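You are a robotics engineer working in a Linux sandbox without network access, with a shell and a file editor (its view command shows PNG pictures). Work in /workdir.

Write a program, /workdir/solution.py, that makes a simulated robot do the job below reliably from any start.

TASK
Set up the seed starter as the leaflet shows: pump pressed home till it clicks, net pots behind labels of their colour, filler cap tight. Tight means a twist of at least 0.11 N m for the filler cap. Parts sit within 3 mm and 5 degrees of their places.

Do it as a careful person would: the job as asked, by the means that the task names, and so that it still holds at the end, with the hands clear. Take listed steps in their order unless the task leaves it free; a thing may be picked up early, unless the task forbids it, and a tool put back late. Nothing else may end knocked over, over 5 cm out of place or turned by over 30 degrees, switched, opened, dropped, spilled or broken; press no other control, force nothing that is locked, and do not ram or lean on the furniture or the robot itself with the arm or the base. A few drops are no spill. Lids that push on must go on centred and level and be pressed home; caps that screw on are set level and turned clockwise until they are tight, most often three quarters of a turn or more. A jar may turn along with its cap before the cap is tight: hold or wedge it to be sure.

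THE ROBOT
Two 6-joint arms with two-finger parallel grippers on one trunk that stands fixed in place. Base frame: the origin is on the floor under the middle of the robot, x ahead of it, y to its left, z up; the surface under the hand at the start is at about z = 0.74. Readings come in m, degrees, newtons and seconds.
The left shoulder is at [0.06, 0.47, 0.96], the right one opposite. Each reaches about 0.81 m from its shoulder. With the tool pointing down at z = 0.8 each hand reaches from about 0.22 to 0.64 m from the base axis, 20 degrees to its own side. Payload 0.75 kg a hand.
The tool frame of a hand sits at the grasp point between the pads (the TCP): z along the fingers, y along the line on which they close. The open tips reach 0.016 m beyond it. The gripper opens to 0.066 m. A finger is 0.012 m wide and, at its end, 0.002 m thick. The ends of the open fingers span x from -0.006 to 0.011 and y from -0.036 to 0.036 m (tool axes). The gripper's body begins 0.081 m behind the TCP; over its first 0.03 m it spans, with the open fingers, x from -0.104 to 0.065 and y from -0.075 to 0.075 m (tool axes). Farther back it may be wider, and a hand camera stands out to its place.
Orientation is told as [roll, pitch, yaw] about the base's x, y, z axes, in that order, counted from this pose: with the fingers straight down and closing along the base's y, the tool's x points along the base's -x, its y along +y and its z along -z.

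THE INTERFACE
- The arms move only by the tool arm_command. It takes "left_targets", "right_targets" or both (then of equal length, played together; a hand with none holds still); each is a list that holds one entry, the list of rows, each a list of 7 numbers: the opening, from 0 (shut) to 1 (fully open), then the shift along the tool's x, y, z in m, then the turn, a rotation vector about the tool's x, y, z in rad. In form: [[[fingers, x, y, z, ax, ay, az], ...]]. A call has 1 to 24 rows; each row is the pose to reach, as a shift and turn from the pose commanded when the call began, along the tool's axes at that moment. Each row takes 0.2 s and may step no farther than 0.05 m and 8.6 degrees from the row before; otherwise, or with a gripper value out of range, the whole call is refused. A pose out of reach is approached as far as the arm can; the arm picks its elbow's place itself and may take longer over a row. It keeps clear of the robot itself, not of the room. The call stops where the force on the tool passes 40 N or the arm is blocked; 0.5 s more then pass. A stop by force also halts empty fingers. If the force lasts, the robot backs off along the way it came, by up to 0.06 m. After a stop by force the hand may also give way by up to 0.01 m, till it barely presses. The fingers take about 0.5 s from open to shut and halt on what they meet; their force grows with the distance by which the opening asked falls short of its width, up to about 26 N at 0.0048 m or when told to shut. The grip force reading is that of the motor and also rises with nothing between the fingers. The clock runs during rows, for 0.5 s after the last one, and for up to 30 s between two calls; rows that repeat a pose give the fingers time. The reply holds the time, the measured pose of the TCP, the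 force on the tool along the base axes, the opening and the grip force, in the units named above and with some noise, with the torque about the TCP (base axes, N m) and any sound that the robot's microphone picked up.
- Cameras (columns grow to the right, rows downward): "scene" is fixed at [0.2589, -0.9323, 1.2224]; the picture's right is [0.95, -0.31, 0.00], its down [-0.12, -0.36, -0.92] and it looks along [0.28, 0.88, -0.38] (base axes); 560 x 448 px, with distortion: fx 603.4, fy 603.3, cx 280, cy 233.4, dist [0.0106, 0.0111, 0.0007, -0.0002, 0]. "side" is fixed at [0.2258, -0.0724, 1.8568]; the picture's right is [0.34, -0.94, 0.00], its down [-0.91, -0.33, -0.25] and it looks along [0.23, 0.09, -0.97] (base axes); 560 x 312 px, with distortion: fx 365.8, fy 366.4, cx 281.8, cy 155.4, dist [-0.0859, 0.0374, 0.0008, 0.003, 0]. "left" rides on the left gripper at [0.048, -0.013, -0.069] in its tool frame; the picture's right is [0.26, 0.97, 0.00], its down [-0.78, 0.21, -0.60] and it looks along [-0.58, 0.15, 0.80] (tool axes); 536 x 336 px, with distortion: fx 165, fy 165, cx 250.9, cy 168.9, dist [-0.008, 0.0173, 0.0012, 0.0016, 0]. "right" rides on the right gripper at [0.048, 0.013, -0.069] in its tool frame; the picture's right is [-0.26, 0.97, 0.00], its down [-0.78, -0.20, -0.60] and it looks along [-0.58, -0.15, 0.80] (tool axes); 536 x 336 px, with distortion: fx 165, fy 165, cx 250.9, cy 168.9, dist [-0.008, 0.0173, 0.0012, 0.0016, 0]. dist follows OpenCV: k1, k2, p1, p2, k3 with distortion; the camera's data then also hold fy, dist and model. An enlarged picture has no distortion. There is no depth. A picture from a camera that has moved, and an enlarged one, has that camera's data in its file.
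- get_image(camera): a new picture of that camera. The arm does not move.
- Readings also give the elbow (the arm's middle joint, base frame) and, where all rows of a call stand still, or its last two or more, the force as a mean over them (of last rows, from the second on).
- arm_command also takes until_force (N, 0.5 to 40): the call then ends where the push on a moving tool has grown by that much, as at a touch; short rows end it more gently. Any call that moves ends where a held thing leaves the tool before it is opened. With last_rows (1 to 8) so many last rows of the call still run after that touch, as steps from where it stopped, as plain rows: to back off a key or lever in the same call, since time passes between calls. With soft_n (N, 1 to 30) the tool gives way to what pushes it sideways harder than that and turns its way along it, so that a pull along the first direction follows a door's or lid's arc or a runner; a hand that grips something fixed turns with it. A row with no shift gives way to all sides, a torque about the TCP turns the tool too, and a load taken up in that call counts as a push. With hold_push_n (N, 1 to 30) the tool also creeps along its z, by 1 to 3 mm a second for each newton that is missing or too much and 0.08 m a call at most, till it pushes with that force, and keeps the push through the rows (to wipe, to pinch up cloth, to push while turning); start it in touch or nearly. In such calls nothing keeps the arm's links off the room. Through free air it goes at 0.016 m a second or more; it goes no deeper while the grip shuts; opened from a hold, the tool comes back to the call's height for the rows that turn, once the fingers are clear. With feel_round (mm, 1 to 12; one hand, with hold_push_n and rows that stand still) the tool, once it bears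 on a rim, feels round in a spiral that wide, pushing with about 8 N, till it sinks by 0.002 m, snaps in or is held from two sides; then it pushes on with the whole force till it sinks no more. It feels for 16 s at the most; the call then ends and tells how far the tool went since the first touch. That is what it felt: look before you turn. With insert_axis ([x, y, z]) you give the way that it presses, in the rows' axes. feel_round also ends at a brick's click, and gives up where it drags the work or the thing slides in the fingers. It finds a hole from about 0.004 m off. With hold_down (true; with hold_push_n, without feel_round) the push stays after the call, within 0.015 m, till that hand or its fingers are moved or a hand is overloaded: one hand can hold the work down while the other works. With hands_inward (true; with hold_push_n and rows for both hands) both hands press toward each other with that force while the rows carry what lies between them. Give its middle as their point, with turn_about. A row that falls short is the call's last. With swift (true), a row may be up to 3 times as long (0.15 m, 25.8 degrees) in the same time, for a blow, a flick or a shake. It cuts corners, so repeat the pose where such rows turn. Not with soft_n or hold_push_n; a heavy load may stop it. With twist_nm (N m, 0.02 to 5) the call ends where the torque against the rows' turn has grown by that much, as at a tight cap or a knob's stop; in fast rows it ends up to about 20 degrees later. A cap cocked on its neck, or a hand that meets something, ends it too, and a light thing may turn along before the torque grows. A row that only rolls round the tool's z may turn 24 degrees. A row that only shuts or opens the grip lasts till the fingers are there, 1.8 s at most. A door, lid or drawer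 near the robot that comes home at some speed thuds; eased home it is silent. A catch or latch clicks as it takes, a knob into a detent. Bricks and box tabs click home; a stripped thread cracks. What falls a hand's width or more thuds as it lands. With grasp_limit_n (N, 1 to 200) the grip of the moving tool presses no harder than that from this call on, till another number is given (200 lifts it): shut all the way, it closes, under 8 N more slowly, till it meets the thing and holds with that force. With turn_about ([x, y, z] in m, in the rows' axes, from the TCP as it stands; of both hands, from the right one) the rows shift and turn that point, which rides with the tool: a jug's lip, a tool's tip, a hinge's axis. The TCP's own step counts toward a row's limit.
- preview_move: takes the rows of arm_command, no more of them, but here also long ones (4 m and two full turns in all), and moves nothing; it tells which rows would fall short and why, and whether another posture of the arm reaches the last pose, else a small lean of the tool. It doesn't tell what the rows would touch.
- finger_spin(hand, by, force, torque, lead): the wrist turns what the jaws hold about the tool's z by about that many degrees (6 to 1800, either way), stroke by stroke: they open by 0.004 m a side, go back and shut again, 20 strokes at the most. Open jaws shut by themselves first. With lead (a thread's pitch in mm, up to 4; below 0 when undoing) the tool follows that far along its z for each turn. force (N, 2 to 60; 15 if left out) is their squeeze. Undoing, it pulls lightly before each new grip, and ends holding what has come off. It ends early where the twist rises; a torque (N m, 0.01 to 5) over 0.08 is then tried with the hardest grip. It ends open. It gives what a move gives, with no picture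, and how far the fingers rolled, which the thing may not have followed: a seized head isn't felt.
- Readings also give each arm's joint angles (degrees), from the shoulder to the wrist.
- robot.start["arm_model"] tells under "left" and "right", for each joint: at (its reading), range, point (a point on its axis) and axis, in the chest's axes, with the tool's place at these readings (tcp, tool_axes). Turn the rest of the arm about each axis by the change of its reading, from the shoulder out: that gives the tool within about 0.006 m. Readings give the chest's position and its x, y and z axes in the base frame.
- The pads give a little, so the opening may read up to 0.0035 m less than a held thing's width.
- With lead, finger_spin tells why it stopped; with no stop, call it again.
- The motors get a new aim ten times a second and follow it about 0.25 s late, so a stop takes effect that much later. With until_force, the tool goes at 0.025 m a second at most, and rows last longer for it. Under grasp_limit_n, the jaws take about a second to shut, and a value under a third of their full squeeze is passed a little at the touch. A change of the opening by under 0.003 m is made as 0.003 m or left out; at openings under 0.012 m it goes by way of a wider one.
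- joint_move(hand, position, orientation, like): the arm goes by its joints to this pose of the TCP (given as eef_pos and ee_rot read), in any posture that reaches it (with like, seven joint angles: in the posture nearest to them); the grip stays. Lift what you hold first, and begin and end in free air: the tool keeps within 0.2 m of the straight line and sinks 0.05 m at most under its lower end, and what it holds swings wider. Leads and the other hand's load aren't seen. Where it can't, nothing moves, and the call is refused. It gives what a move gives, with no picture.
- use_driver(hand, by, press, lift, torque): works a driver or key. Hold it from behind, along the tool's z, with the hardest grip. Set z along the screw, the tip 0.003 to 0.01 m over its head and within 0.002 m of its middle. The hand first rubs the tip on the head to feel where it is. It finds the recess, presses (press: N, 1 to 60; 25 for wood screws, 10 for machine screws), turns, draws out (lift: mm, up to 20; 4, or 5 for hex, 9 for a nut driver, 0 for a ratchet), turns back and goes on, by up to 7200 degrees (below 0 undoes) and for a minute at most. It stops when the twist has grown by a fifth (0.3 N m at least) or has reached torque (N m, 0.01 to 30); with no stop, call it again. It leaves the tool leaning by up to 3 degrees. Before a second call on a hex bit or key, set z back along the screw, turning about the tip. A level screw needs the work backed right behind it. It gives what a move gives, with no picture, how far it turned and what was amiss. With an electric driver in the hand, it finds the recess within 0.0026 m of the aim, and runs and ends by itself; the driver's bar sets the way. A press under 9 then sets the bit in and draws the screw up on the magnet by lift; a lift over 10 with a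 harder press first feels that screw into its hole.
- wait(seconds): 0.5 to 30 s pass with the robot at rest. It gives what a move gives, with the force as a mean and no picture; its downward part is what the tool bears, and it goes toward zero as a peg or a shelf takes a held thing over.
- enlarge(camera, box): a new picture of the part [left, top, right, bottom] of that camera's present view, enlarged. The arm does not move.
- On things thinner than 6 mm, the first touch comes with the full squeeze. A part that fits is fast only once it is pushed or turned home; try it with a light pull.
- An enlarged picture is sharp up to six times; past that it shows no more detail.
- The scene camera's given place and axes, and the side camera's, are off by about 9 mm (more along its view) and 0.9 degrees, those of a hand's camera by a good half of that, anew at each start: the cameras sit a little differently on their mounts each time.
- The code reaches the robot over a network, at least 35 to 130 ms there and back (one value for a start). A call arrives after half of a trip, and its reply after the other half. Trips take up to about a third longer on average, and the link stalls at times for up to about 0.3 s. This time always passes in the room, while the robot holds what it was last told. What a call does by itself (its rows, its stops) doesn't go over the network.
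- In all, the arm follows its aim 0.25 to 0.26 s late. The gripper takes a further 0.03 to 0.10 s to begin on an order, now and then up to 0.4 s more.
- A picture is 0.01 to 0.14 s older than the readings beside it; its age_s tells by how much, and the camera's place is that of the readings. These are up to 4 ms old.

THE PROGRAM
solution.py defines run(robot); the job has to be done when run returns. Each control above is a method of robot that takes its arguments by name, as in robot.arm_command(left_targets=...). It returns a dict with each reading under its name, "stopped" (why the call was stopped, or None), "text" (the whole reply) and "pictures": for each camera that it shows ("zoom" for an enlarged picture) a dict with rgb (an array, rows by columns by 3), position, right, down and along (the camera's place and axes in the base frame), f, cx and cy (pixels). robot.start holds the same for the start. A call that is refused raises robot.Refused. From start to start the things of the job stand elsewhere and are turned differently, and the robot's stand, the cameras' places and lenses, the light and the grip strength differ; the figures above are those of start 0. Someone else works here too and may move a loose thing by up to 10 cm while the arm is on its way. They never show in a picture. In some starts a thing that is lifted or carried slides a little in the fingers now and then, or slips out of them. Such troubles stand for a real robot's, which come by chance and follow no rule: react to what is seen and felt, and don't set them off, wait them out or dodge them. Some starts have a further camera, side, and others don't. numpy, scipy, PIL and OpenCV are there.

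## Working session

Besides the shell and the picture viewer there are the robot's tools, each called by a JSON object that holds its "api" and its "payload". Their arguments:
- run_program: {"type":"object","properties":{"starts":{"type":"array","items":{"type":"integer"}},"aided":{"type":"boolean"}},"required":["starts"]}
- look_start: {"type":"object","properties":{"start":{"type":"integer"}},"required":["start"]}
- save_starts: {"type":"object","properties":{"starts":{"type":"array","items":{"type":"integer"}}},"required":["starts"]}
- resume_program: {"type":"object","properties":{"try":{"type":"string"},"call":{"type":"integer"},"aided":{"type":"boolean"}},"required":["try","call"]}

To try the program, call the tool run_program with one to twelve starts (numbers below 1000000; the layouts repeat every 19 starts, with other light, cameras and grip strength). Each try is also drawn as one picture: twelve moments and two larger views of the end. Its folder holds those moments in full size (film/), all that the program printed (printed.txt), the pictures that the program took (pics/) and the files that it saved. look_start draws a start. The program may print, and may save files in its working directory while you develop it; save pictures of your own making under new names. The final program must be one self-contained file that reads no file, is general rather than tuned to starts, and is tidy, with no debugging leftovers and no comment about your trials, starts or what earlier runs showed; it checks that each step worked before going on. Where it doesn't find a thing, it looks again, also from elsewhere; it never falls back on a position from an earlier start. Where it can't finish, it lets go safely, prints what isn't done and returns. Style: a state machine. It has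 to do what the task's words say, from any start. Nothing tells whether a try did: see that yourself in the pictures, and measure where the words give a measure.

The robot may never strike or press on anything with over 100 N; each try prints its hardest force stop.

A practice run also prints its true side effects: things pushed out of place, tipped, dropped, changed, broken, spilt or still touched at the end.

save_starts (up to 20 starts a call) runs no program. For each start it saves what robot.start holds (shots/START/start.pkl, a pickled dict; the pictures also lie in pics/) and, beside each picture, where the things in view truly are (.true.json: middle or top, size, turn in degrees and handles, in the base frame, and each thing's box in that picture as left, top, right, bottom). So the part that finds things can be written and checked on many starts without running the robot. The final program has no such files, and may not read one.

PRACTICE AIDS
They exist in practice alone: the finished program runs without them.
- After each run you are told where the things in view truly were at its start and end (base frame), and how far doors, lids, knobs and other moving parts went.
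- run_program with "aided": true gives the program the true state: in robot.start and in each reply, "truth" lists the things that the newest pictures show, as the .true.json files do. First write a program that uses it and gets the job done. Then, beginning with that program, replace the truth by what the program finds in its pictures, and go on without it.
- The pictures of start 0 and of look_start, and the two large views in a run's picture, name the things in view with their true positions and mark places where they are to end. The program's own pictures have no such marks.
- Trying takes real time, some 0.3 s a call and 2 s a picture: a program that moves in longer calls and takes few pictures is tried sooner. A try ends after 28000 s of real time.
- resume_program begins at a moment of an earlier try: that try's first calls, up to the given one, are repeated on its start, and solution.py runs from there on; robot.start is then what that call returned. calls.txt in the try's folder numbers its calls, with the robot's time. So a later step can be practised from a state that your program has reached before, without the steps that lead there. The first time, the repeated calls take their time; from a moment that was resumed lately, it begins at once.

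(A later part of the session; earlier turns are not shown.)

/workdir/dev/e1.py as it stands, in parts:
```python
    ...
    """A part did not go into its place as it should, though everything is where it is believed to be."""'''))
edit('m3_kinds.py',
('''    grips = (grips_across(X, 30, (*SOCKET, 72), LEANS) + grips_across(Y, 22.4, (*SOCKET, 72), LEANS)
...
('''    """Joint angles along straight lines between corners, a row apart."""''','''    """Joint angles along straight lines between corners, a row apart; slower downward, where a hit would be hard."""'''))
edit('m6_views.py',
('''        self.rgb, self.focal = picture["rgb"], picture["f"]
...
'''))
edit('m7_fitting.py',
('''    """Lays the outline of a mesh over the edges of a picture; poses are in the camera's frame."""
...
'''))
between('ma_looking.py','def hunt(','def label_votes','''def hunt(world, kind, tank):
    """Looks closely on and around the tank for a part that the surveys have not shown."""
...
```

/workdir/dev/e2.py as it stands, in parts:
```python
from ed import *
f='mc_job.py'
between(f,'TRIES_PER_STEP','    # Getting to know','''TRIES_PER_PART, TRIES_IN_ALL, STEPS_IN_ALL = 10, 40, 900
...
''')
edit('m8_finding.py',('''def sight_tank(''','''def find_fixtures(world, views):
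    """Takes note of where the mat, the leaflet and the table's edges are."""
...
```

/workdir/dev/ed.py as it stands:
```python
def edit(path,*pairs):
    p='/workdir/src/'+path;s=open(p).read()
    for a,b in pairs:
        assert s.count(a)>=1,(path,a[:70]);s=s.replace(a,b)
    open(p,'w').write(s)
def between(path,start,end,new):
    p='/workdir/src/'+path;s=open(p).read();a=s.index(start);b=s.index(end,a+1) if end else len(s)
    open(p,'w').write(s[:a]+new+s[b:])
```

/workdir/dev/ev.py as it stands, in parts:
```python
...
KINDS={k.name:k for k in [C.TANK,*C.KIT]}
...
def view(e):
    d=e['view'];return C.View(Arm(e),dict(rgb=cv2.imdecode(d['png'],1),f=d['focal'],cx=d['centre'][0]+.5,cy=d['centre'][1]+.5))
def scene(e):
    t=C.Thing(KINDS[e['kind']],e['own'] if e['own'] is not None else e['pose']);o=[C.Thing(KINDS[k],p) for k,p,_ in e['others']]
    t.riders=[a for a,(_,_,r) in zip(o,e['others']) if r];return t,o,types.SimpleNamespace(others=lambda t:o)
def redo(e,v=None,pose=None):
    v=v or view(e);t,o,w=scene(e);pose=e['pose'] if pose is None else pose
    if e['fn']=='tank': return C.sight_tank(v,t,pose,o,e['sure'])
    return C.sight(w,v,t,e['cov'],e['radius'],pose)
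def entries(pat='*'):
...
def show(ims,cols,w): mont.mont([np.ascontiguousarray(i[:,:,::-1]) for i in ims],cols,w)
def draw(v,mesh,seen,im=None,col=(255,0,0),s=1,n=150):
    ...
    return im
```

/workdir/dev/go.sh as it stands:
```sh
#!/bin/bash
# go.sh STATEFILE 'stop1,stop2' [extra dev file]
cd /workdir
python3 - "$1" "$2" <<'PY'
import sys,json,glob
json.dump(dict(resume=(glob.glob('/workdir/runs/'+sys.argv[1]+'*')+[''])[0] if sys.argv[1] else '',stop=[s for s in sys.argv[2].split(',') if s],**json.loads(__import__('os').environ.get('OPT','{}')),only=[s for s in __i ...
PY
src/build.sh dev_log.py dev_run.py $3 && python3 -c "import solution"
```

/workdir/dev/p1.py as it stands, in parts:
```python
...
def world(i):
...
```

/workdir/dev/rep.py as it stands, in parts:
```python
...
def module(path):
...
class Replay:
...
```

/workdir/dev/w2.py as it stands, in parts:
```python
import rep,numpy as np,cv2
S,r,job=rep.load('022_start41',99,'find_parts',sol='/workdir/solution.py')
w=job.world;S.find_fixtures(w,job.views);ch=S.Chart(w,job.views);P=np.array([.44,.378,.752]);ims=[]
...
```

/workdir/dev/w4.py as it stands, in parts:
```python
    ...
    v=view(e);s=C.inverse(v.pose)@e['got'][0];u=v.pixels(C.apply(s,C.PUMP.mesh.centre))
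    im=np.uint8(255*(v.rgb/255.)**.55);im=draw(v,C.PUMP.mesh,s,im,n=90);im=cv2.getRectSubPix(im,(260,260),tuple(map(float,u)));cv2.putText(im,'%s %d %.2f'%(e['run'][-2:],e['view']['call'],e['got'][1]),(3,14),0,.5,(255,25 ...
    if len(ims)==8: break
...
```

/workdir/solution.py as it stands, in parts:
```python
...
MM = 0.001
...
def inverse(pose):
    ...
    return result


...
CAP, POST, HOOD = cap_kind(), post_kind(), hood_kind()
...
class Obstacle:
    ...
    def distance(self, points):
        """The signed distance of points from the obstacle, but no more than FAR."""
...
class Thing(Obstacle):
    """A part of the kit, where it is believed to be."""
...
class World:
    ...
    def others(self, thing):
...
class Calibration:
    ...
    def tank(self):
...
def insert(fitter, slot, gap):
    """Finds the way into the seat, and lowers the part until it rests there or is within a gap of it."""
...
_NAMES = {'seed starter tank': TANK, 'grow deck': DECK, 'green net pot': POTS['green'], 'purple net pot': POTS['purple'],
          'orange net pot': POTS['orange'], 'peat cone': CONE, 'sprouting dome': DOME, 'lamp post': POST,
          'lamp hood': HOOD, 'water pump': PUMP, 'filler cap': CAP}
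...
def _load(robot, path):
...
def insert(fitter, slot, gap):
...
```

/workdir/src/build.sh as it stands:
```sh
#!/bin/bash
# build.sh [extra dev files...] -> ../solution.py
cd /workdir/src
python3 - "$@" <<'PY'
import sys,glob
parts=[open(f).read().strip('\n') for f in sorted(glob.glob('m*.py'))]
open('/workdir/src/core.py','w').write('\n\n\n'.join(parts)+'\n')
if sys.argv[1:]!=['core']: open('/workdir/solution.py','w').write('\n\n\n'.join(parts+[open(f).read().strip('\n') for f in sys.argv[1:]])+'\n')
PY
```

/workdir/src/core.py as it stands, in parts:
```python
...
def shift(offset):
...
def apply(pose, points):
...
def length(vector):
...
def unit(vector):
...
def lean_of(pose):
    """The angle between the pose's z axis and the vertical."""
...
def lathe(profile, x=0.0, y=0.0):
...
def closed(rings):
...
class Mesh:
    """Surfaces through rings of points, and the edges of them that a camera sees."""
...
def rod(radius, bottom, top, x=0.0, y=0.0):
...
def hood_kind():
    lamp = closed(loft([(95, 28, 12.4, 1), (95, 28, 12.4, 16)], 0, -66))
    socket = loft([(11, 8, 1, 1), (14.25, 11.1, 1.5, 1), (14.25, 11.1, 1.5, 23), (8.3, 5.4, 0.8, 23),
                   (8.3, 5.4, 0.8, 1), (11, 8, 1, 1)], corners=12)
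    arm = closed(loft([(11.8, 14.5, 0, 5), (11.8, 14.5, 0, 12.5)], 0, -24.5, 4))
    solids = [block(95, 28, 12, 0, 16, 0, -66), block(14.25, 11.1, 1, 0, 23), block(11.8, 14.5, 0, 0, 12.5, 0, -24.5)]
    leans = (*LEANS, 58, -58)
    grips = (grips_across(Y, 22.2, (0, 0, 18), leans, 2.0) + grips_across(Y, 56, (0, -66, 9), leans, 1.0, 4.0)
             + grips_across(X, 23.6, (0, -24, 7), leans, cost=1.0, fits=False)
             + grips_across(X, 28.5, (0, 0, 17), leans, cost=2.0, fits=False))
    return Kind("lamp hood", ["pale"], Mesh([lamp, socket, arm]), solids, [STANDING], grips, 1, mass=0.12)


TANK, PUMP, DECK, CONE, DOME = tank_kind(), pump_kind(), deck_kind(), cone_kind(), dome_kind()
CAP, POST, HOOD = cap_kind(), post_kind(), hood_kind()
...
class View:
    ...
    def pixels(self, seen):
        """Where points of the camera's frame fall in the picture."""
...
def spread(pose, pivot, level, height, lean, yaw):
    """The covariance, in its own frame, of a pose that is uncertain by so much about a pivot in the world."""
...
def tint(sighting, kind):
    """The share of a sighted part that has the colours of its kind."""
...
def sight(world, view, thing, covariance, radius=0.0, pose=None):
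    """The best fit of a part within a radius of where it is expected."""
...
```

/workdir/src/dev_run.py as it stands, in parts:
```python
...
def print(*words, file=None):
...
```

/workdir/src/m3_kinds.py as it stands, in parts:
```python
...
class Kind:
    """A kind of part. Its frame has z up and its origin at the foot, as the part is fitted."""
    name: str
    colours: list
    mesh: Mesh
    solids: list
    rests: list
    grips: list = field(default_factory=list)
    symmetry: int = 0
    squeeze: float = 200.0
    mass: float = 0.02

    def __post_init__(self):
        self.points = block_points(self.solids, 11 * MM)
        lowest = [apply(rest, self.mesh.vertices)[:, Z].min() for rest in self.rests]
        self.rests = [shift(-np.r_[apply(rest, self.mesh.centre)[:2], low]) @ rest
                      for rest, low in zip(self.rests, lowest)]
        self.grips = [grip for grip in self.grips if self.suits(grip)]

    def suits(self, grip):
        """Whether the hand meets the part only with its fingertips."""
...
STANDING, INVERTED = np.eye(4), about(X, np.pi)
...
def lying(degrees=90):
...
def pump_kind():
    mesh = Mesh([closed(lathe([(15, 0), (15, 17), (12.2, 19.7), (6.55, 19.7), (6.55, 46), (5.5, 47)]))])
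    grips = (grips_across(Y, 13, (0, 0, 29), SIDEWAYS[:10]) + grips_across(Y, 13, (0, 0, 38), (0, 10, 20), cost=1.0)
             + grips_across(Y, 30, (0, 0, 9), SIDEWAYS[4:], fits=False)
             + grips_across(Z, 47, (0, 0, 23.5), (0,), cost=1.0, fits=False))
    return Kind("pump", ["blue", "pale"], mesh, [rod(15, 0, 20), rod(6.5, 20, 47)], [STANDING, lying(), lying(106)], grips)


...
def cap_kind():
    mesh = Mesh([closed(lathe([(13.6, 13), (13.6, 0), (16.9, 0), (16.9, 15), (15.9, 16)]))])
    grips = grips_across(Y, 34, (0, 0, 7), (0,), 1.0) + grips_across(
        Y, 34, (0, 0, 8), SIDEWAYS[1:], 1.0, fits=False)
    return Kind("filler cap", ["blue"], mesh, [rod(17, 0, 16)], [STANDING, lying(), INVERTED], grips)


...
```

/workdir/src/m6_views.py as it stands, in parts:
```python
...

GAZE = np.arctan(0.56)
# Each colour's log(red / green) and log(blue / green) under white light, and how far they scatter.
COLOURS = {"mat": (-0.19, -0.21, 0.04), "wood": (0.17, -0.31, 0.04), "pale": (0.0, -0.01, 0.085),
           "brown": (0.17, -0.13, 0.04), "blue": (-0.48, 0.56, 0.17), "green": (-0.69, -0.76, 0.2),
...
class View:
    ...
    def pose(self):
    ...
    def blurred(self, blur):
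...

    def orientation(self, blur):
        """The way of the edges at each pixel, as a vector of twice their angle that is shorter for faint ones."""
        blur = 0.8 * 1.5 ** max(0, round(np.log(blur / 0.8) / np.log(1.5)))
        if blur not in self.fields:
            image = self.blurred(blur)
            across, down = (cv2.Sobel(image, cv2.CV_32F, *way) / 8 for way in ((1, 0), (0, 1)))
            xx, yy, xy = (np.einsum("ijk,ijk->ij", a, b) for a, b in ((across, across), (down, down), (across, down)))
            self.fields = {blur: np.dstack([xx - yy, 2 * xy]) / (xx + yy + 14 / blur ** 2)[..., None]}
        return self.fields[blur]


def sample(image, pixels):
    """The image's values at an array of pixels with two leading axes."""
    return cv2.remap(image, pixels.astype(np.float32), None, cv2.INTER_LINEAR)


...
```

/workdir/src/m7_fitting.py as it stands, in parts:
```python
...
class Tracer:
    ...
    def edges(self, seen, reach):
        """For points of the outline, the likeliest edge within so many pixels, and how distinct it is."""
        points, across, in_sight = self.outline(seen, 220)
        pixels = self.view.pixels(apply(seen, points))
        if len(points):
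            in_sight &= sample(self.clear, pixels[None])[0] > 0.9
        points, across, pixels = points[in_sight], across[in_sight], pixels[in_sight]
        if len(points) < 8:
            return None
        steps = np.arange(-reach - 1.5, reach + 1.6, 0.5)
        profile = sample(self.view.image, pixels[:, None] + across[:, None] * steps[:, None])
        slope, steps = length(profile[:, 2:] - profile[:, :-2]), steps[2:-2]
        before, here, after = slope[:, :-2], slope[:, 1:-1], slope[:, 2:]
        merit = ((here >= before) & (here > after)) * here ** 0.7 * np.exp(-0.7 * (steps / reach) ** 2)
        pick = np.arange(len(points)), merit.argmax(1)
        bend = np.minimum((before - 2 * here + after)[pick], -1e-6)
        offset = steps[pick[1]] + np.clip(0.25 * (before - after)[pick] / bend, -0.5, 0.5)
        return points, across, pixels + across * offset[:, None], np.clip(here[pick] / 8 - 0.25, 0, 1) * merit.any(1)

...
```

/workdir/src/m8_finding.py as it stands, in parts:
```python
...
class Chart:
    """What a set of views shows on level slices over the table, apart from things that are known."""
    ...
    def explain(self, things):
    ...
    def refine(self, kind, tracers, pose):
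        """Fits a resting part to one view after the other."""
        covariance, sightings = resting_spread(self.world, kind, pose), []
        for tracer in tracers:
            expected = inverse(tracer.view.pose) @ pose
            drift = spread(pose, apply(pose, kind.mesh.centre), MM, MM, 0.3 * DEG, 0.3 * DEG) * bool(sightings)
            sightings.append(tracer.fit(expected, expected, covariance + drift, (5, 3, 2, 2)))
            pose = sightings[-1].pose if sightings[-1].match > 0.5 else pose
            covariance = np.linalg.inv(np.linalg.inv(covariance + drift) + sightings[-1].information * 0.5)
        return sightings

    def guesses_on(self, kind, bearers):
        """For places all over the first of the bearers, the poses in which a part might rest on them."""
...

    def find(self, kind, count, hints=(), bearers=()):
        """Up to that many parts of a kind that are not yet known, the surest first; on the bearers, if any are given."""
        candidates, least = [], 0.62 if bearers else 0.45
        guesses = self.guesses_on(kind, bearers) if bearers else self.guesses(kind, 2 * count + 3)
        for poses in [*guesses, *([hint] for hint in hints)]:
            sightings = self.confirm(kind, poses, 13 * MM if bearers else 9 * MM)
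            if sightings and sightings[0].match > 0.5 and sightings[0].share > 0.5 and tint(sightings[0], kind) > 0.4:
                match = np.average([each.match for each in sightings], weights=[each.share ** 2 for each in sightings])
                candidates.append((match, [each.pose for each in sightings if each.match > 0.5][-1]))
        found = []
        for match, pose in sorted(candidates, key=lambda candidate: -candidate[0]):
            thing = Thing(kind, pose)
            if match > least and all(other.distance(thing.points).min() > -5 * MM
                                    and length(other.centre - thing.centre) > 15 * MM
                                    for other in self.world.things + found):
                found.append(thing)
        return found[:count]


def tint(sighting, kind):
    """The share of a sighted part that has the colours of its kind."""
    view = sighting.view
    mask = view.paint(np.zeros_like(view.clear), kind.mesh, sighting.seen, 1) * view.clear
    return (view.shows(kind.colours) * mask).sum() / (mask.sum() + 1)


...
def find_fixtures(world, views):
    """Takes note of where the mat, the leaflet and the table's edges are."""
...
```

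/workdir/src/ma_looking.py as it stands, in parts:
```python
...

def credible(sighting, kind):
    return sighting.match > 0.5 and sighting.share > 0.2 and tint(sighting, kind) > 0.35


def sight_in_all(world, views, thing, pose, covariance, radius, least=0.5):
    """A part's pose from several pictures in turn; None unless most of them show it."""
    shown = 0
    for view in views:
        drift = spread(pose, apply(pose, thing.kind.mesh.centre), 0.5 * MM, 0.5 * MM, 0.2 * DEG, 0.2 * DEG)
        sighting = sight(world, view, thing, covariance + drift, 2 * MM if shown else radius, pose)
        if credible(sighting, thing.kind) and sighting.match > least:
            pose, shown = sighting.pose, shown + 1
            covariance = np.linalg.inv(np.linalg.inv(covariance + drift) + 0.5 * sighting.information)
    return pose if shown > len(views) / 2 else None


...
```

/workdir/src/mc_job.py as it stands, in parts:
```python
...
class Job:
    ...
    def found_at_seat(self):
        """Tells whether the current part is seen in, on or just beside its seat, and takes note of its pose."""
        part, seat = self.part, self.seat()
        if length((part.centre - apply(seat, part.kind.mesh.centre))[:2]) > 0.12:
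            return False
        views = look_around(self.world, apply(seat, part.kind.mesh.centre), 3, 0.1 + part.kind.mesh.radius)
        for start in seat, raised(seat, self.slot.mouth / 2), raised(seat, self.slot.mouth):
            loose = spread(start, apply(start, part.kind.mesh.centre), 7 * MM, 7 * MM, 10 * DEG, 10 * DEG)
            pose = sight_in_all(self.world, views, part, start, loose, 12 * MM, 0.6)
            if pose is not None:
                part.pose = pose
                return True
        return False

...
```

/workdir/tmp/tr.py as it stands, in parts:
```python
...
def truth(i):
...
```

```bash
cd /workdir/dev; cp -r ../src ../tmp/src_022; cat > w6.py <<'E'
from ed import *
edit('m6_views.py',
("GAZE = np.arctan(0.56)\n","GAZE = np.arctan(0.56)\nHUE_GAIN, FLOOR = 3.0, 8.0\n"))
between('m6_views.py','    def orientation(self, blur):','def sample(image, pixels):','''    def structure(self, blur):
        """The products xx, yy and xy of the picture's slopes."""
        image = self.blurred(blur)
        across, down = (emphasised(cv2.Sobel(image, cv2.CV_32F, *way) / 8, image) for way in ((1, 0), (0, 1)))
        return [np.einsum("ijk,ijk->ij", a, b) for a, b in ((across, across), (down, down), (across, down))]

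    @cached_property
    def faint(self):
        """The slope of an edge that just stands out from the picture's grain."""
        xx, yy, _ = self.structure(0.8)
        return float(np.sqrt(FLOOR * np.percentile((xx + yy)[::3, ::3], 35) + 1))

    def orientation(self, blur):
        """The way of the edges at each pixel, as a vector of twice their angle that is shorter for faint ones."""
        blur = 0.8 * 1.5 ** max(0, round(np.log(blur / 0.8) / np.log(1.5)))
        if blur not in self.fields:
            xx, yy, xy = self.structure(blur)
            self.fields = {blur: np.dstack([xx - yy, 2 * xy]) / (xx + yy + (0.8 * self.faint / blur) ** 2)[..., None]}
        return self.fields[blur]


def emphasised(change, colour):
    """A change of colour with its change of hue made larger, as shadows and shading leave the hue alone."""
    way = unit(colour + 8)
    return HUE_GAIN * change + (1 - HUE_GAIN) * np.einsum("...k,...k->...", change, way)[..., None] * way


''')
edit('m7_fitting.py',
("slope, steps = length(profile[:, 2:] - profile[:, :-2]), steps[2:-2]","slope, steps = length(emphasised(profile[:, 2:] - profile[:, :-2], profile[:, 1:-1])), steps[2:-2]"),
("        return points, across, pixels + across * offset[:, None], np.clip(here[pick] / 8 - 0.25, 0, 1) * merit.any(1)",
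 "        distinct = np.clip(here[pick] / (2 * self.view.faint) - 0.25, 0, 1) * merit.any(1)\n        return points, across, pixels + across * offset[:, None], distinct"))
edit('m3_kinds.py',
("    mesh = Mesh([closed(lathe([(15, 0), (15, 17), (12.2, 19.7), (6.55, 19.7), (6.55, 46), (5.5, 47)]))])\n",
 "    rings = closed(lathe([(15, 0), (15, 17), (12.2, 19.7), (6.55, 19.7), (6.55, 46), (5.5, 47)]))\n"),
('''Kind("pump", ["blue", "pale"], mesh, [rod(15, 0, 20), rod(6.5, 20, 47)], [STANDING, lying(), lying(106)], grips)''',
 '''Kind("pump", ["blue", "pale"], Mesh([rings], [rings[4]]), [rod(15, 0, 20), rod(6.5, 20, 47)],
                [STANDING, lying(), lying(106)], grips)'''))
E
python3 w6.py; ../src/build.sh core; cat > w7.py <<'E'
"""w7.py GAIN FLOOR : positives and negatives of the captured sightings"""
from ev import *
import collections
C.HUE_GAIN,C.FLOOR=map(float,sys.argv[1:3]);rng=np.random.default_rng(0)
D=collections.defaultdict(list);N=collections.defaultdict(list);last=None;i=0
for e in entries():
    if not e['got'] or e['got'][1]<.43 or e['got'][2]<.2 or e['state']=='inspect': continue
    k=(e['run'],e['view']['call'])
    if k==last: continue
    last=k;i+=1
    if e['kind']=='tank' and i%5: continue
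    v=view(e);s=redo(e,v);kind=KINDS[e['kind']];name=e['kind'].split()[-1]+(' held' if e.get('held') else '')
    if s is None: print('lost',k);continue
    c=kind.mesh.centre;d=v.pose[:3,:3].T@(C.apply(s.pose,c)-C.apply(e['got'][0],c))/C.MM
    D[name].append([e['got'][1],s.match,np.hypot(*d[:2]),d[2]])
    if e['fn']=='sight' and e['state'] in('pick','check') and not e['held']:
        a=rng.uniform(0,6.28);n=redo(e,v,C.shift(np.r_[np.cos(a),np.sin(a),0]*(e['radius']+rng.uniform(.008,.02)))@e['pose'])
        if C.length(C.apply(n.pose,c)-C.apply(s.pose,c))>.004 and n.share>.2: N[name].append([n.match,C.tint(n,kind)])
for k in sorted(D):
    a=np.array(D[k]);n=np.array(N[k]) if N[k] else np.zeros((1,2))
    print('%-10s%3d old'%(k,len(a)),np.percentile(a[:,0],[0,10,50]),'new',np.percentile(a[:,1],[0,10,50]),'lat',np.percentile(a[:,2],[50,95]),'dep',np.percentile(a[:,3],[5,50,95]).round(1),*(('neg',np.percentile(n[:,0],[50,90,100])) if N[k] else ()))
E
(./L w7.py 1 14 > ../tmp/o1 2>&1 &); time ./L w7.py 3 8; sleep 3; cat ../tmp/o1
```

```text
cap        18 old [0.56 0.62 0.78] new [0.79 0.82 0.87] lat [0.28 1.6 ] dep [-3.1 -0.4 -0.1] neg [0.08 0.14 0.17]
cap held   22 old [0.53 0.61 0.78] new [0.78 0.81 0.87] lat [0.06 0.64] dep [-1.9 -0.2  0.1]
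cone       58 old [0.55 0.81 0.86] new [0.69 0.85 0.92] lat [0.06 0.67] dep [-0.8 -0.1  0.3] neg [0.11 0.23 0.44]
cone held  52 old [0.66 0.77 0.85] new [0.67 0.82 0.91] lat [0.02 0.1 ] dep [-0.2  0.   0.2]
deck       26 old [0.76 0.79 0.87] new [0.74 0.83 0.91] lat [0.05 0.17] dep [-0.3 -0.1 -0. ] neg [0.28 0.48 0.53]
deck held  36 old [0.71 0.77 0.8 ] new [0.76 0.82 0.88] lat [0.03 0.24] dep [-0.3 -0.   0. ]
dome       51 old [0.72 0.87 0.93] new [0.79 0.9  0.94] lat [0.02 0.1 ] dep [-0.2 -0.   0. ] neg [0.08 0.23 0.28]
dome held  60 old [0.72 0.78 0.91] new [0.75 0.82 0.93] lat [0.02 0.03] dep [-0.1 -0.   0. ]
hood       17 old [0.75 0.77 0.8 ] new [0.75 0.76 0.81] lat [0.05 0.14] dep [-0.4 -0.1  0.1] neg [0.15 0.45 0.52]
hood held  20 old [0.6  0.69 0.75] new [0.63 0.71 0.76] lat [0.04 0.17] dep [-0.2 -0.1  0.1]
post       21 old [0.59 0.64 0.75] new [0.69 0.72 0.78] lat [0.03 0.85] dep [-0.2  0.   0.6] neg [0.29 0.46 0.54]
post held  14 old [0.56 0.65 0.72] new [0.64 0.68 0.77] lat [0.09 0.99] dep [-1.6 -0.   0.3]
pot        52 old [0.72 0.82 0.91] new [0.81 0.89 0.94] lat [0.12 0.74] dep [-1.9 -0.2  0. ] neg [0.07 0.21 0.35]
pot held   48 old [0.53 0.71 0.8 ] new [0.56 0.77 0.86] lat [0.03 0.13] dep [-0.2 -0.   0.3]
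pump       31 old [0.44 0.59 0.7 ] new [0.49 0.55 0.76] lat [0.1  0.48] dep [-0.8 -0.2  0.3] neg [0.1  0.22 0.31]
pump held  37 old [0.54 0.56 0.77] new [0.6  0.65 0.77] lat [0.07 0.32] dep [-1.4 -0.1  0.3]
tank       67 old [0.83 0.89 0.94] new [0.82 0.89 0.94] lat [0.03 0.08] dep [-0.1 -0.   0. ]
cap        18 old [0.56 0.62 0.78] new [0.66 0.72 0.82] lat [0.01 0.06] dep [-0.1 -0.   0.1] neg [0.07 0.14 0.18]
cap held   22 old [0.53 0.61 0.78] new [0.61 0.7  0.81] lat [0.01 0.04] dep [-0.1 -0.   0. ]
cone       58 old [0.55 0.81 0.86] new [0.58 0.83 0.9 ] lat [0.01 0.12] dep [-0.  -0.   0.1] neg [0.09 0.23 0.43]
cone held  52 old [0.66 0.77 0.85] new [0.64 0.77 0.88] lat [0.   0.04] dep [-0.1  0.   0.1]
deck       26 old [0.76 0.79 0.87] new [0.76 0.8  0.87] lat [0.01 0.03] dep [-0.   0.   0.1] neg [0.29 0.48 0.61]
deck held  36 old [0.71 0.77 0.8 ] new [0.72 0.77 0.82] lat [0.01 0.06] dep [-0.1 -0.   0. ]
dome       51 old [0.72 0.87 0.93] new [0.79 0.9  0.95] lat [0.   0.01] dep [-0.  0.  0.] neg [0.07 0.22 0.39]
dome held  60 old [0.72 0.78 0.91] new [0.75 0.8  0.93] lat [0.   0.02] dep [-0.  0.  0.]
hood       17 old [0.75 0.77 0.8 ] new [0.76 0.77 0.81] lat [0.01 0.04] dep [-0.1 -0.   0.1] neg [0.17 0.44 0.51]
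hood held  20 old [0.6  0.69 0.75] new [0.62 0.7  0.75] lat [0.02 0.05] dep [-0.1 -0.   0. ]
post       21 old [0.59 0.64 0.75] new [0.65 0.68 0.77] lat [0.02 0.2 ] dep [-0.1  0.   0.3] neg [0.29 0.48 0.5 ]
post held  14 old [0.56 0.65 0.72] new [0.62 0.66 0.72] lat [0.04 1.  ] dep [-0.4  0.1  0.6]
pot        52 old [0.72 0.82 0.91] new [0.76 0.83 0.92] lat [0.01 0.45] dep [-0.7 -0.   0.1] neg [0.07 0.2  0.33]
pot held   48 old [0.53 0.71 0.8 ] new [0.53 0.71 0.82] lat [0.01 0.06] dep [-0.1  0.   0.1]
pump       31 old [0.44 0.59 0.7 ] new [0.47 0.5  0.7 ] lat [0.04 0.16] dep [-0.4 -0.   0.3] neg [0.07 0.23 0.33]
pump held  37 old [0.54 0.56 0.77] new [0.61 0.65 0.76] lat [0.07 0.39] dep [-1.4 -0.1  0.1]
tank       67 old [0.83 0.89 0.94] new [0.81 0.88 0.95] lat [0.01 0.02] dep [-0.  0.  0.]
real	2m50.853s
user	2m44.770s
sys	0m2.961s
```

```bash
cd /workdir/dev; cat > w8.py <<'E'
from ev import *
import collections
R=[];Zs=collections.defaultdict(list);last=None
for e in entries():
    k=(e['run'],e['view']['call'])
    if k==last or not e['got'] or e['got'][1]<.43: continue
    last=k
    if e['state']=='check' and e['radius']>.0045:
        s=redo(e);c=KINDS[e['kind']].mesh.centre;h=C.apply(e['pose'],c)
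        Zs[e['kind'].split()[-1]].append([(C.apply(p,c)-h)[2]/C.MM for p in (e['got'][0],s.pose)]+[C.length((C.apply(p,c)-h)[:2])/C.MM for p in (e['got'][0],s.pose)])
    if e['kind'] in('pump','lamp hood') or 'pot' in e['kind'] and e['held']:
        v=view(e);s=redo(e,v)
        if s.match<.66:
            m=KINDS[e['kind']].mesh;u=v.pixels(C.apply(s.seen,m.centre));im=np.uint8(255*(v.rgb/255.)**.55);im=draw(v,m,s.seen,im,n=90);im=cv2.getRectSubPix(im,(300,300),tuple(map(float,u)));cv2.putText(im,'%s %d %.2f'%(e['run'][-2:],e['view']['call'],s.match),(3,14),0,.5,(255,255,0),1);R.append((s.match,im))
for k,a in Zs.items(): a=np.array(a);print(k,len(a),'z mean',a[:,:2].mean(0),'sd',a[:,:2].std(0),'lat',np.median(a[:,2:],0),a[:,2:].max(0))
R.sort(key=lambda r:r[0]);show([r[1] for r in R[:12]],4,300)
E
./L w8.py
```

```text
pump 9 z mean [0.95 1.08] sd [0.22 0.28] lat [0.62 0.61] [0.73 0.84]
deck 8 z mean [-0.87 -0.55] sd [1.08 0.99] lat [0.99 0.84] [1.73 1.73]
pot 25 z mean [-0.72 -0.33] sd [1.04 0.73] lat [0.95 0.95] [2.21 2.24]
cone 27 z mean [0.7  0.57] sd [1.52 0.48] lat [1.1 1.2] [3.1  3.22]
dome 21 z mean [-0.83 -0.83] sd [0.3 0.3] lat [0.71 0.71] [1.52 1.51]
cap 7 z mean [-0.25  1.83] sd [1.53 0.47] lat [0.45 0.27] [0.91 0.98]
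post 7 z mean [-0.65 -0.76] sd [0.5  0.59] lat [0.74 0.54] [1.03 1.46]
hood 7 z mean [0.5  0.64] sd [0.34 0.39] lat [0.59 0.64] [0.74 0.84]
```

View /workdir/tmp/x.png

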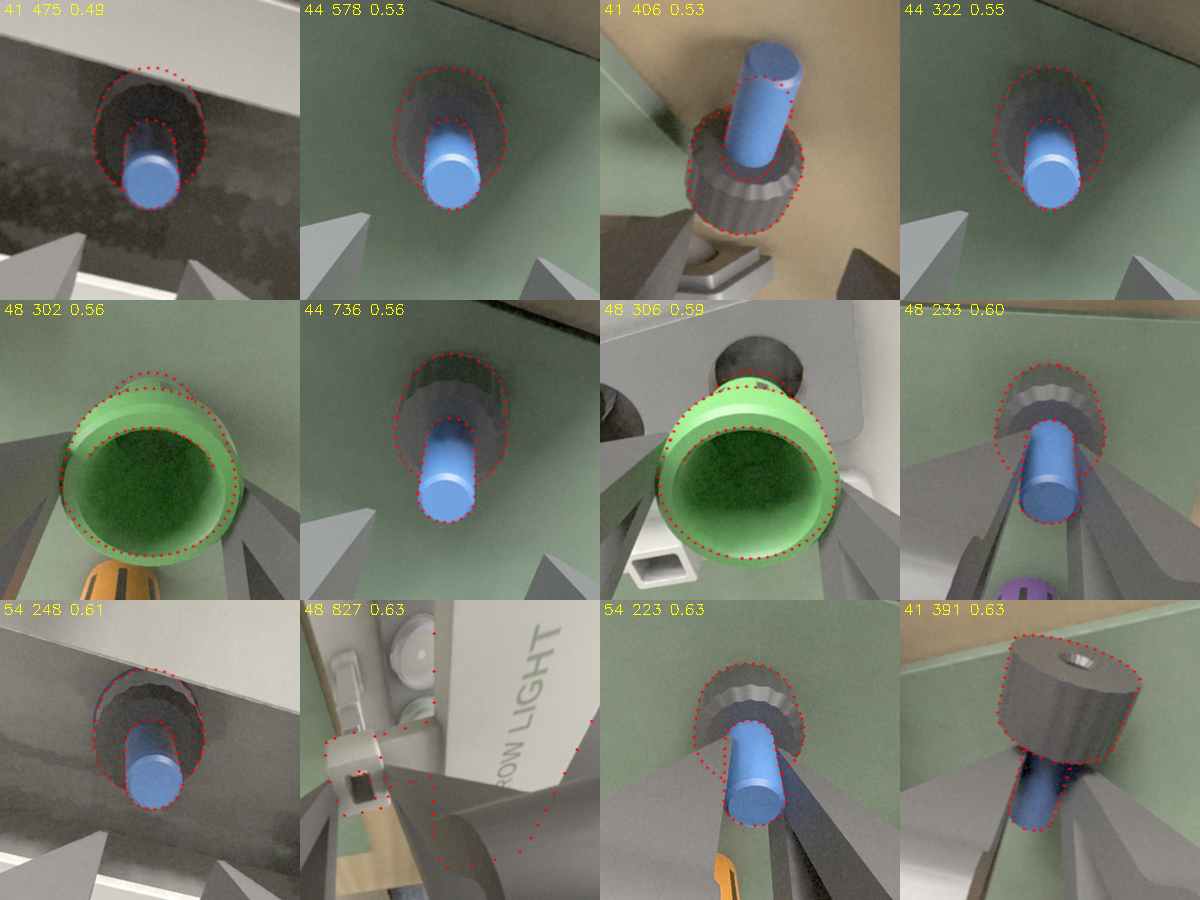

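```bash
cd /workdir/dev; cat > w9.py <<'E'
from ev import *
es=[];last=None
for e in entries():
    k=(e['run'],e['view']['call'])
    if k==last or not e['got'] or e['got'][1]<.43 or e['fn']!='sight': continue
    last=k
    if e['kind'] in('pump','filler cap') and not e['held'] and (e['state']=='pick' or e['state']=='check' and e['radius']>.0045) and C.lean_of(e['got'][0])<.1: es.append((e,view(e)))
def test(kind,tag):
    out={'pick':[],'check':[]}
    for e,v in es:
        if e['kind']!=kind.name: continue
        p=e['pose'] if e['state']=='check' else e['got'][0];c=C.apply(p,kind.mesh.centre)
        t,o,w=scene(e);s=C.sight(w,v,t,C.spread(p,c,.004,.004,.03,.05),.003,p);out[e['state']].append([(C.apply(s.pose,kind.mesh.centre)-c)[2]/C.MM,s.match])
    print(tag,*[(k,np.mean(a,0).round(2).tolist(),np.std(a,0)[0].round(2).item()) for k,a in out.items()])
for r,rt,h in((16.9,15.9,16),(17.05,16.05,16),(17.2,16.2,16),(17.1,16.6,16),(17.1,15.6,16)):
    C.CAP.mesh=C.Mesh([C.closed(C.lathe([(13.6,13),(13.6,0),(r,0),(r,h-(r-rt)),(rt,h)]))]);test(C.CAP,(r,rt))
for R,r,h in((15,6.55,47),(15,6.65,47),(15.15,6.55,47),(15.1,6.6,47.3),(15,6.55,47.6)):
    g=C.closed(C.lathe([(R,0),(R,17),(12.2,19.7),(r,19.7),(r,h-1),(r-1,h)]));C.PUMP.mesh=C.Mesh([g],[g[4]]);test(C.PUMP,(R,r,h))
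E
./L w9.py
```

```text
(16.9, 15.9) ('pick', [1.25, 0.86], 0.76) ('check', [1.73, 0.88], 0.49)
(17.05, 16.05) ('pick', [0.15, 0.86], 0.76) ('check', [0.3, 0.88], 0.5)
(17.2, 16.2) ('pick', [-0.96, 0.86], 0.76) ('check', [-0.88, 0.88], 0.3)
(17.1, 16.6) ('pick', [-0.83, 0.86], 0.8) ('check', [-0.52, 0.88], 0.3)
(17.1, 15.6) ('pick', [0.36, 0.86], 0.75) ('check', [0.27, 0.87], 0.55)
(15, 6.55, 47) ('pick', [0.64, 0.71], 0.43) ('check', [1.13, 0.71], 0.32)
(15, 6.65, 47) ('pick', [-0.24, 0.71], 0.55) ('check', [0.04, 0.71], 0.47)
(15.15, 6.55, 47) ('pick', [0.03, 0.7], 0.65) ('check', [0.51, 0.7], 0.31)
(15.1, 6.6, 47.3) ('pick', [-0.41, 0.72], 0.47) ('check', [-0.02, 0.71], 0.39)
(15, 6.55, 47.6) ('pick', [0.29, 0.72], 0.52) ('check', [0.74, 0.72], 0.29)
```

```bash
cd /workdir/dev; cat > w10.py <<'E'
from ed import *
edit('m6_views.py',("HUE_GAIN, FLOOR = 3.0, 8.0\n","HUE_GAIN = 3.0\n"),("FLOOR * np.percentile","8 * np.percentile"))
edit('m3_kinds.py',
("[(15, 0), (15, 17), (12.2, 19.7), (6.55, 19.7), (6.55, 46), (5.5, 47)]","[(15.05, 0), (15.05, 17), (12.2, 19.7), (6.6, 19.7), (6.6, 46.1), (5.6, 47.1)]"),
("(16.9, 0), (16.9, 15), (15.9, 16)","(17.07, 0), (17.07, 15), (16.07, 16)"),
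("[STANDING, lying(), lying(106)], grips)","[STANDING, lying(), lying(106)], grips, least_match=0.38)"),
("    mass: float = 0.02\n","    mass: float = 0.02\n    least_match: float = 0.5\n"))
edit('m8_finding.py',
("if sightings[-1].match > 0.5 else pose","if sightings[-1].match > kind.least_match else pose"))
between('m8_finding.py','    def find(self, kind, count','def tint(','''    def find(self, kind, count, hints=(), bearers=()):
        """Up to that many parts of a kind that are not yet known, the surest first; on the bearers, if any are given."""
        candidates = []
        guesses = self.guesses_on(kind, bearers) if bearers else self.guesses(kind, 2 * count + 3)
        for poses in [*guesses, *([hint] for hint in hints)]:
            sightings = self.confirm(kind, poses, 13 * MM if bearers else 9 * MM)
            if sightings and sightings[0].share > 0.5 and credible(sightings[0], kind):
                match = np.average([each.match for each in sightings], weights=[each.share ** 2 for each in sightings])
                candidates.append((match, [each.pose for each in sightings if each.match > kind.least_match][-1]))
        found = []
        for match, pose in sorted(candidates, key=lambda candidate: -candidate[0]):
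            thing = Thing(kind, pose)
            if match > kind.least_match + (0.12 if bearers else 0.0) and all(
                    other.distance(thing.points).min() > -5 * MM and length(other.centre - thing.centre) > 15 * MM
                    for other in self.world.things + found):
                found.append(thing)
        return found[:count]


def credible(sighting, kind):
    return sighting.match > kind.least_match and sighting.share > 0.2 and tint(sighting, kind) > 0.37


''')
edit('ma_looking.py',('''def credible(sighting, kind):
    return sighting.match > 0.5 and sighting.share > 0.2 and tint(sighting, kind) > 0.35


''',''),("radius, least=0.5):","radius, margin=0.0):"),("sighting.match > least:","sighting.match > thing.kind.least_match + margin:"))
edit('mc_job.py',("12 * MM, 0.6)","12 * MM, 0.1)"))
E
python3 w10.py; cd ..; dev/go.sh '' ''; cd dev; cat > fa.py <<'E'
"""fa.py [RUN:call ...] : first-pass finding on logged surveys, against the truth"""
import rep,sys,glob,os,numpy as np,cv2,collections,time
cv2.setNumThreads(1)
S=rep.module('/workdir/solution.py');S._say=lambda *w:None
ALL=['021_start19:94','021_start22:94','021_start26:96','021_start27:99','021_start32:97','021_start33:97','022_start41:99','022_start41:272','022_start41:595','022_start43:98','022_start44:100','022_start44:317','022_start48:98','022_start50:98','022_start51:103','022_start51:416','022_start54:99','022_start54:327','022_start55:94']
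args=sys.argv[1:] or ALL
if args[0] in('0','1'): args=ALL[int(args[0])::2]
P=collections.defaultdict(list);N=collections.defaultdict(list)
for a in args:
    run,call=a.split(':');r=rep.Replay(run);job=S._load(r,f'/workdir/runs/{run}/state_{call}_find_parts.pkl');w=job.world;T=[]
    for c in r.L['calls'][max(0,int(call)-80):int(call)][::-1]:
        for t in c[2].get('truth') or []:
            if t['name'] in S._NAMES and not any(o['name']==t['name'] and S.length(np.subtract(o['centre'],t['centre']))<.02 for o in T): T.append(t)
    w.things=[job.tank,*job.tank.riders]+[x.held for x in job.arms if x.held];S.find_fixtures(w,job.views);missing=list(S.KIT)
    for t in w.others(job.tank): missing.remove(t.kind)
    ch=S.Chart(w,job.views);old=ch.confirm;note=[];t0=time.process_time()
    def err(kind,pose): return min([S.length((S.apply(pose,kind.mesh.centre)-t['centre']-off)[:2]) for t in T if S._NAMES[t['name']] is kind]+[1])
    off=S.apply(job.tank.pose,np.array([0,0,.043]))-[t for t in T if 'tank' in t['name']][0]['centre'];log=[]
    def confirm(kind,poses,radius=.009):
        s=old(kind,poses,radius)
        if s and s[0].share>.5 and S.tint(s[0],kind)>.37: log.append((kind,err(kind,s[-1].pose),np.average([e.match for e in s],weights=[e.share**2 for e in s]),s[0].match))
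        return s
    ch.confirm=confirm
    for kind in dict.fromkeys(missing):
        found=ch.find(kind,missing.count(kind));w.things+=found;ch.explain(found);n=kind.name.split()[-1]
        if len(found)<missing.count(kind): note.append('MISS '+n+str([np.round(l[1:],2).tolist() for l in log if l[0] is kind][:4]))
        for f in found:
            if err(kind,f.pose)>.008: note.append('OFF %s %.0f'%(n,err(kind,f.pose)*1e3))
        good=sorted([l[2] for l in log if l[0] is kind and l[1]<.008])[::-1];P[n]+=good[:missing.count(kind)];N[n]+=[l[2] for l in log if l[0] is kind and l[1]>.03]
    print(a,'%.0fs'%(time.process_time()-t0),*note,flush=True)
for k in P: print(k,'pos',np.percentile(P[k],[0,10,50]),'neg',np.sort(N[k])[-3:])
E
(./L fa.py 0 > ../tmp/o1 2>&1 &); ./L fa.py 1; sleep 25; cat ../tmp/o1
```

```text
{"resume": "", "stop": [], "only": []}
Traceback (most recent call last):
  File "/workdir/dev/fa.py", line 14, in <module>
    w.things=[job.tank,*job.tank.riders]+[x.held for x in job.arms if x.held];S.find_fixtures(w,job.views);missing=list(S.KIT)
                                                                              ~~~~~~~~~~~~~~~^^^^^^^^^^^^^
  File "/workdir/solution.py", line 1385, in find_fixtures
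    chart = Chart(world, views)
  File "/workdir/solution.py", line 1207, in __init__
    for mesh, seen in view.load:
                      ^^^^^^^^^
AttributeError: 'View' object has no attribute 'load'Traceback (most recent call last):
  File "/workdir/dev/fa.py", line 14, in <module>
    w.things=[job.tank,*job.tank.riders]+[x.held for x in job.arms if x.held];S.find_fixtures(w,job.views);missing=list(S.KIT)
                                                                              ~~~~~~~~~~~~~~~^^^^^^^^^^^^^
  File "/workdir/solution.py", line 1385, in find_fixtures
    chart = Chart(world, views)
  File "/workdir/solution.py", line 1207, in __init__
    for mesh, seen in view.load:
                      ^^^^^^^^^
AttributeError: 'View' object has no attribute 'load'
```

```bash
cd /workdir/dev; sed -i 's/;w=job.world;T=\[\]/;w=job.world;T=[];[v.__dict__.setdefault("load",[]) for v in job.views]/' fa.py; (./L fa.py 0 > ../tmp/o1 2>&1 &); ./L fa.py 1; sleep 15; cat ../tmp/o1
```

```text
021_start22:94 17s
021_start27:99 18s
021_start33:97 17s
022_start41:272 15s MISS deck[[0.0, 0.33, 0.39], [0.06, 0.24, 0.25], [0.06, 0.21, 0.22], [0.13, 0.14, 0.15]] MISS cone[[0.0, 0.81, 0.81], [0.0, 0.84, 0.84], [0.0, 0.81, 0.8], [0.0, 0.81, 0.8]] MISS post[[0.61, 0.28, 0.31], [0.64, 0.32, 0.31], [0.64, 0.29, 0.28], [0.61, 0.36, 0.39]]
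022_start43:98 14s
022_start44:317 13s
022_start50:98 13s MISS post[[0.34, 0.17, 0.17], [0.31, -0.07, -0.07], [0.32, 0.21, 0.19], [0.29, 0.18, 0.29]]
022_start51:416 8s MISS pot[]
022_start54:327 12s
hood pos [0.89 0.89 0.92] neg [0.66 0.68 0.69]
deck pos [0.33 0.71 0.88] neg [0.62 0.65 0.65]
pot pos [0.79 0.84 0.9 ] neg []
cap pos [0.81 0.89 0.92] neg [0.4  0.42 0.47]
pump pos [0.7  0.71 0.78] neg [0.12 0.19 0.3 ]
dome pos [0.86 0.87 0.92] neg [0.32 0.39 0.41]
cone pos [0.81 0.82 0.86] neg []
post pos [0.7  0.74 0.78] neg [0.35 0.36 0.42]
021_start19:94 18s
021_start26:96 18s
021_start32:97 18s MISS post[[0.01, 0.46, 0.63], [0.47, 0.16, 0.32], [0.4, 0.09, 0.45]]
022_start41:99 14s
022_start41:595 12s MISS deck[[0.01, 0.23, 0.26], [0.06, 0.19, 0.22], [0.06, 0.23, 0.22]] MISS cone[[0.0, 0.75, 0.8], [0.02, 0.39, 0.51], [0.0, 0.79, 0.83], [0.0, 0.75, 0.8]]
022_start44:100 14s
022_start48:98 13s
022_start51:103 14s
022_start54:99 13s
```

```bash
cd /workdir/dev; cat > w11.py <<'E'
import rep,sys,numpy as np,cv2
from importlib import reload
sys.path.insert(0,'/workdir/tmp');from tr import truth
S=rep.module('/workdir/solution.py');S._say=lambda *w:None;ims=[]
for a in ['022_start50:98','022_start41:272','021_start32:97']:
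    run,call=a.split(':');r=rep.Replay(run);job=S._load(r,f'/workdir/runs/{run}/state_{call}_find_parts.pkl');w=job.world;[v.__dict__.setdefault("load",[]) for v in job.views]
    w.things=[job.tank];S.find_fixtures(w,job.views);ch=S.Chart(w,job.views);missing=S.KIT
    for kind in list(dict.fromkeys(missing))[:-1]:
        found=ch.find(kind,missing.count(kind));w.things+=found;ch.explain(found)
    P=np.array([t for t in truth(int(run[9:])%19) if 'post' in t['name']][0]['centre']);print(a,P)
    for poses in ch.guesses(S.POST,5):
        c=S.apply(poses[0],S.POST.mesh.centre);s=ch.confirm(S.POST,poses)
        print('  ',(c*1e3).round(),len(poses),[np.round([x.match,x.share,S.tint(x,S.POST),x.pose[2,2]],2).tolist() for x in s])
        if S.length((c-P)[:2])<.04:
            for x in s:
                v=x.view;u=v.pixels(S.apply(S.inverse(v.pose),P))*2;ims.append(cv2.getRectSubPix(rep.draw(S,v,S.POST.mesh,x.seen,s=2),(300,300),(float(u[0]),float(u[1]))))
rep.show(ims[:12],4,280)
E
./L w11.py
```

```text
022_start50:98 [ 0.53 -0.22  0.82]
   [ 700. -518.  811.] 32 [[0.17, 1.0, 0.91, -0.0]]
   [ 700. -530.  811.] 39 [[0.04, 0.47, 0.64, 1.0]]
   [ 745. -440.  811.] 42 [[-0.07, 0.52, 0.8, 1.0]]
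   [ 712. -480.  747.] 24 [[0.19, 1.0, 0.58, 0.0], [0.49, 0.24, 0.0, -0.0]]
   [ 798. -290.  747.] 18 [[0.29, 1.0, 0.6, 0.0], [-0.18, 0.54, 0.73, 0.0]]
022_start41:272 [ 0.53 -0.22  0.82]
   [532. 388. 811.] 53 [[0.31, 1.0, 0.85, 1.0], [0.22, 0.61, 0.93, 1.0]]
   [470. 402. 811.] 56 [[0.31, 1.0, 0.9, -0.0], [0.37, 0.63, 0.92, -0.0]]
   [510. 408. 811.] 56 [[0.28, 1.0, 0.95, -0.0], [0.3, 1.0, 0.92, -0.0]]
   [488. 382. 811.] 59 [[0.39, 1.0, 0.98, 0.0], [0.3, 0.72, 0.98, 0.0]]
   [570. 415. 811.] 68 [[0.08, 1.0, 0.56, 1.0], [0.2, 0.39, 0.93, 1.0]]
021_start32:97 [ 0.53 -0.22  0.82]
   [ 530. -220.  819.] 21 [[0.63, 0.76, 0.66, 1.0], [0.37, 1.0, 0.98, 1.0]]
   [798. 168. 747.] 68 [[0.32, 0.95, 0.99, -0.0], [0.02, 1.0, 0.17, -0.0]]
   [ 700. -102.  809.] 17 []
   [735. 162. 752.] 34 [[0.45, 0.54, 0.97, 0.03], [0.09, 0.82, 0.44, 0.06], [-0.01, 1.0, 0.34, 0.04]]
   [678.  22. 819.] 17 []
```

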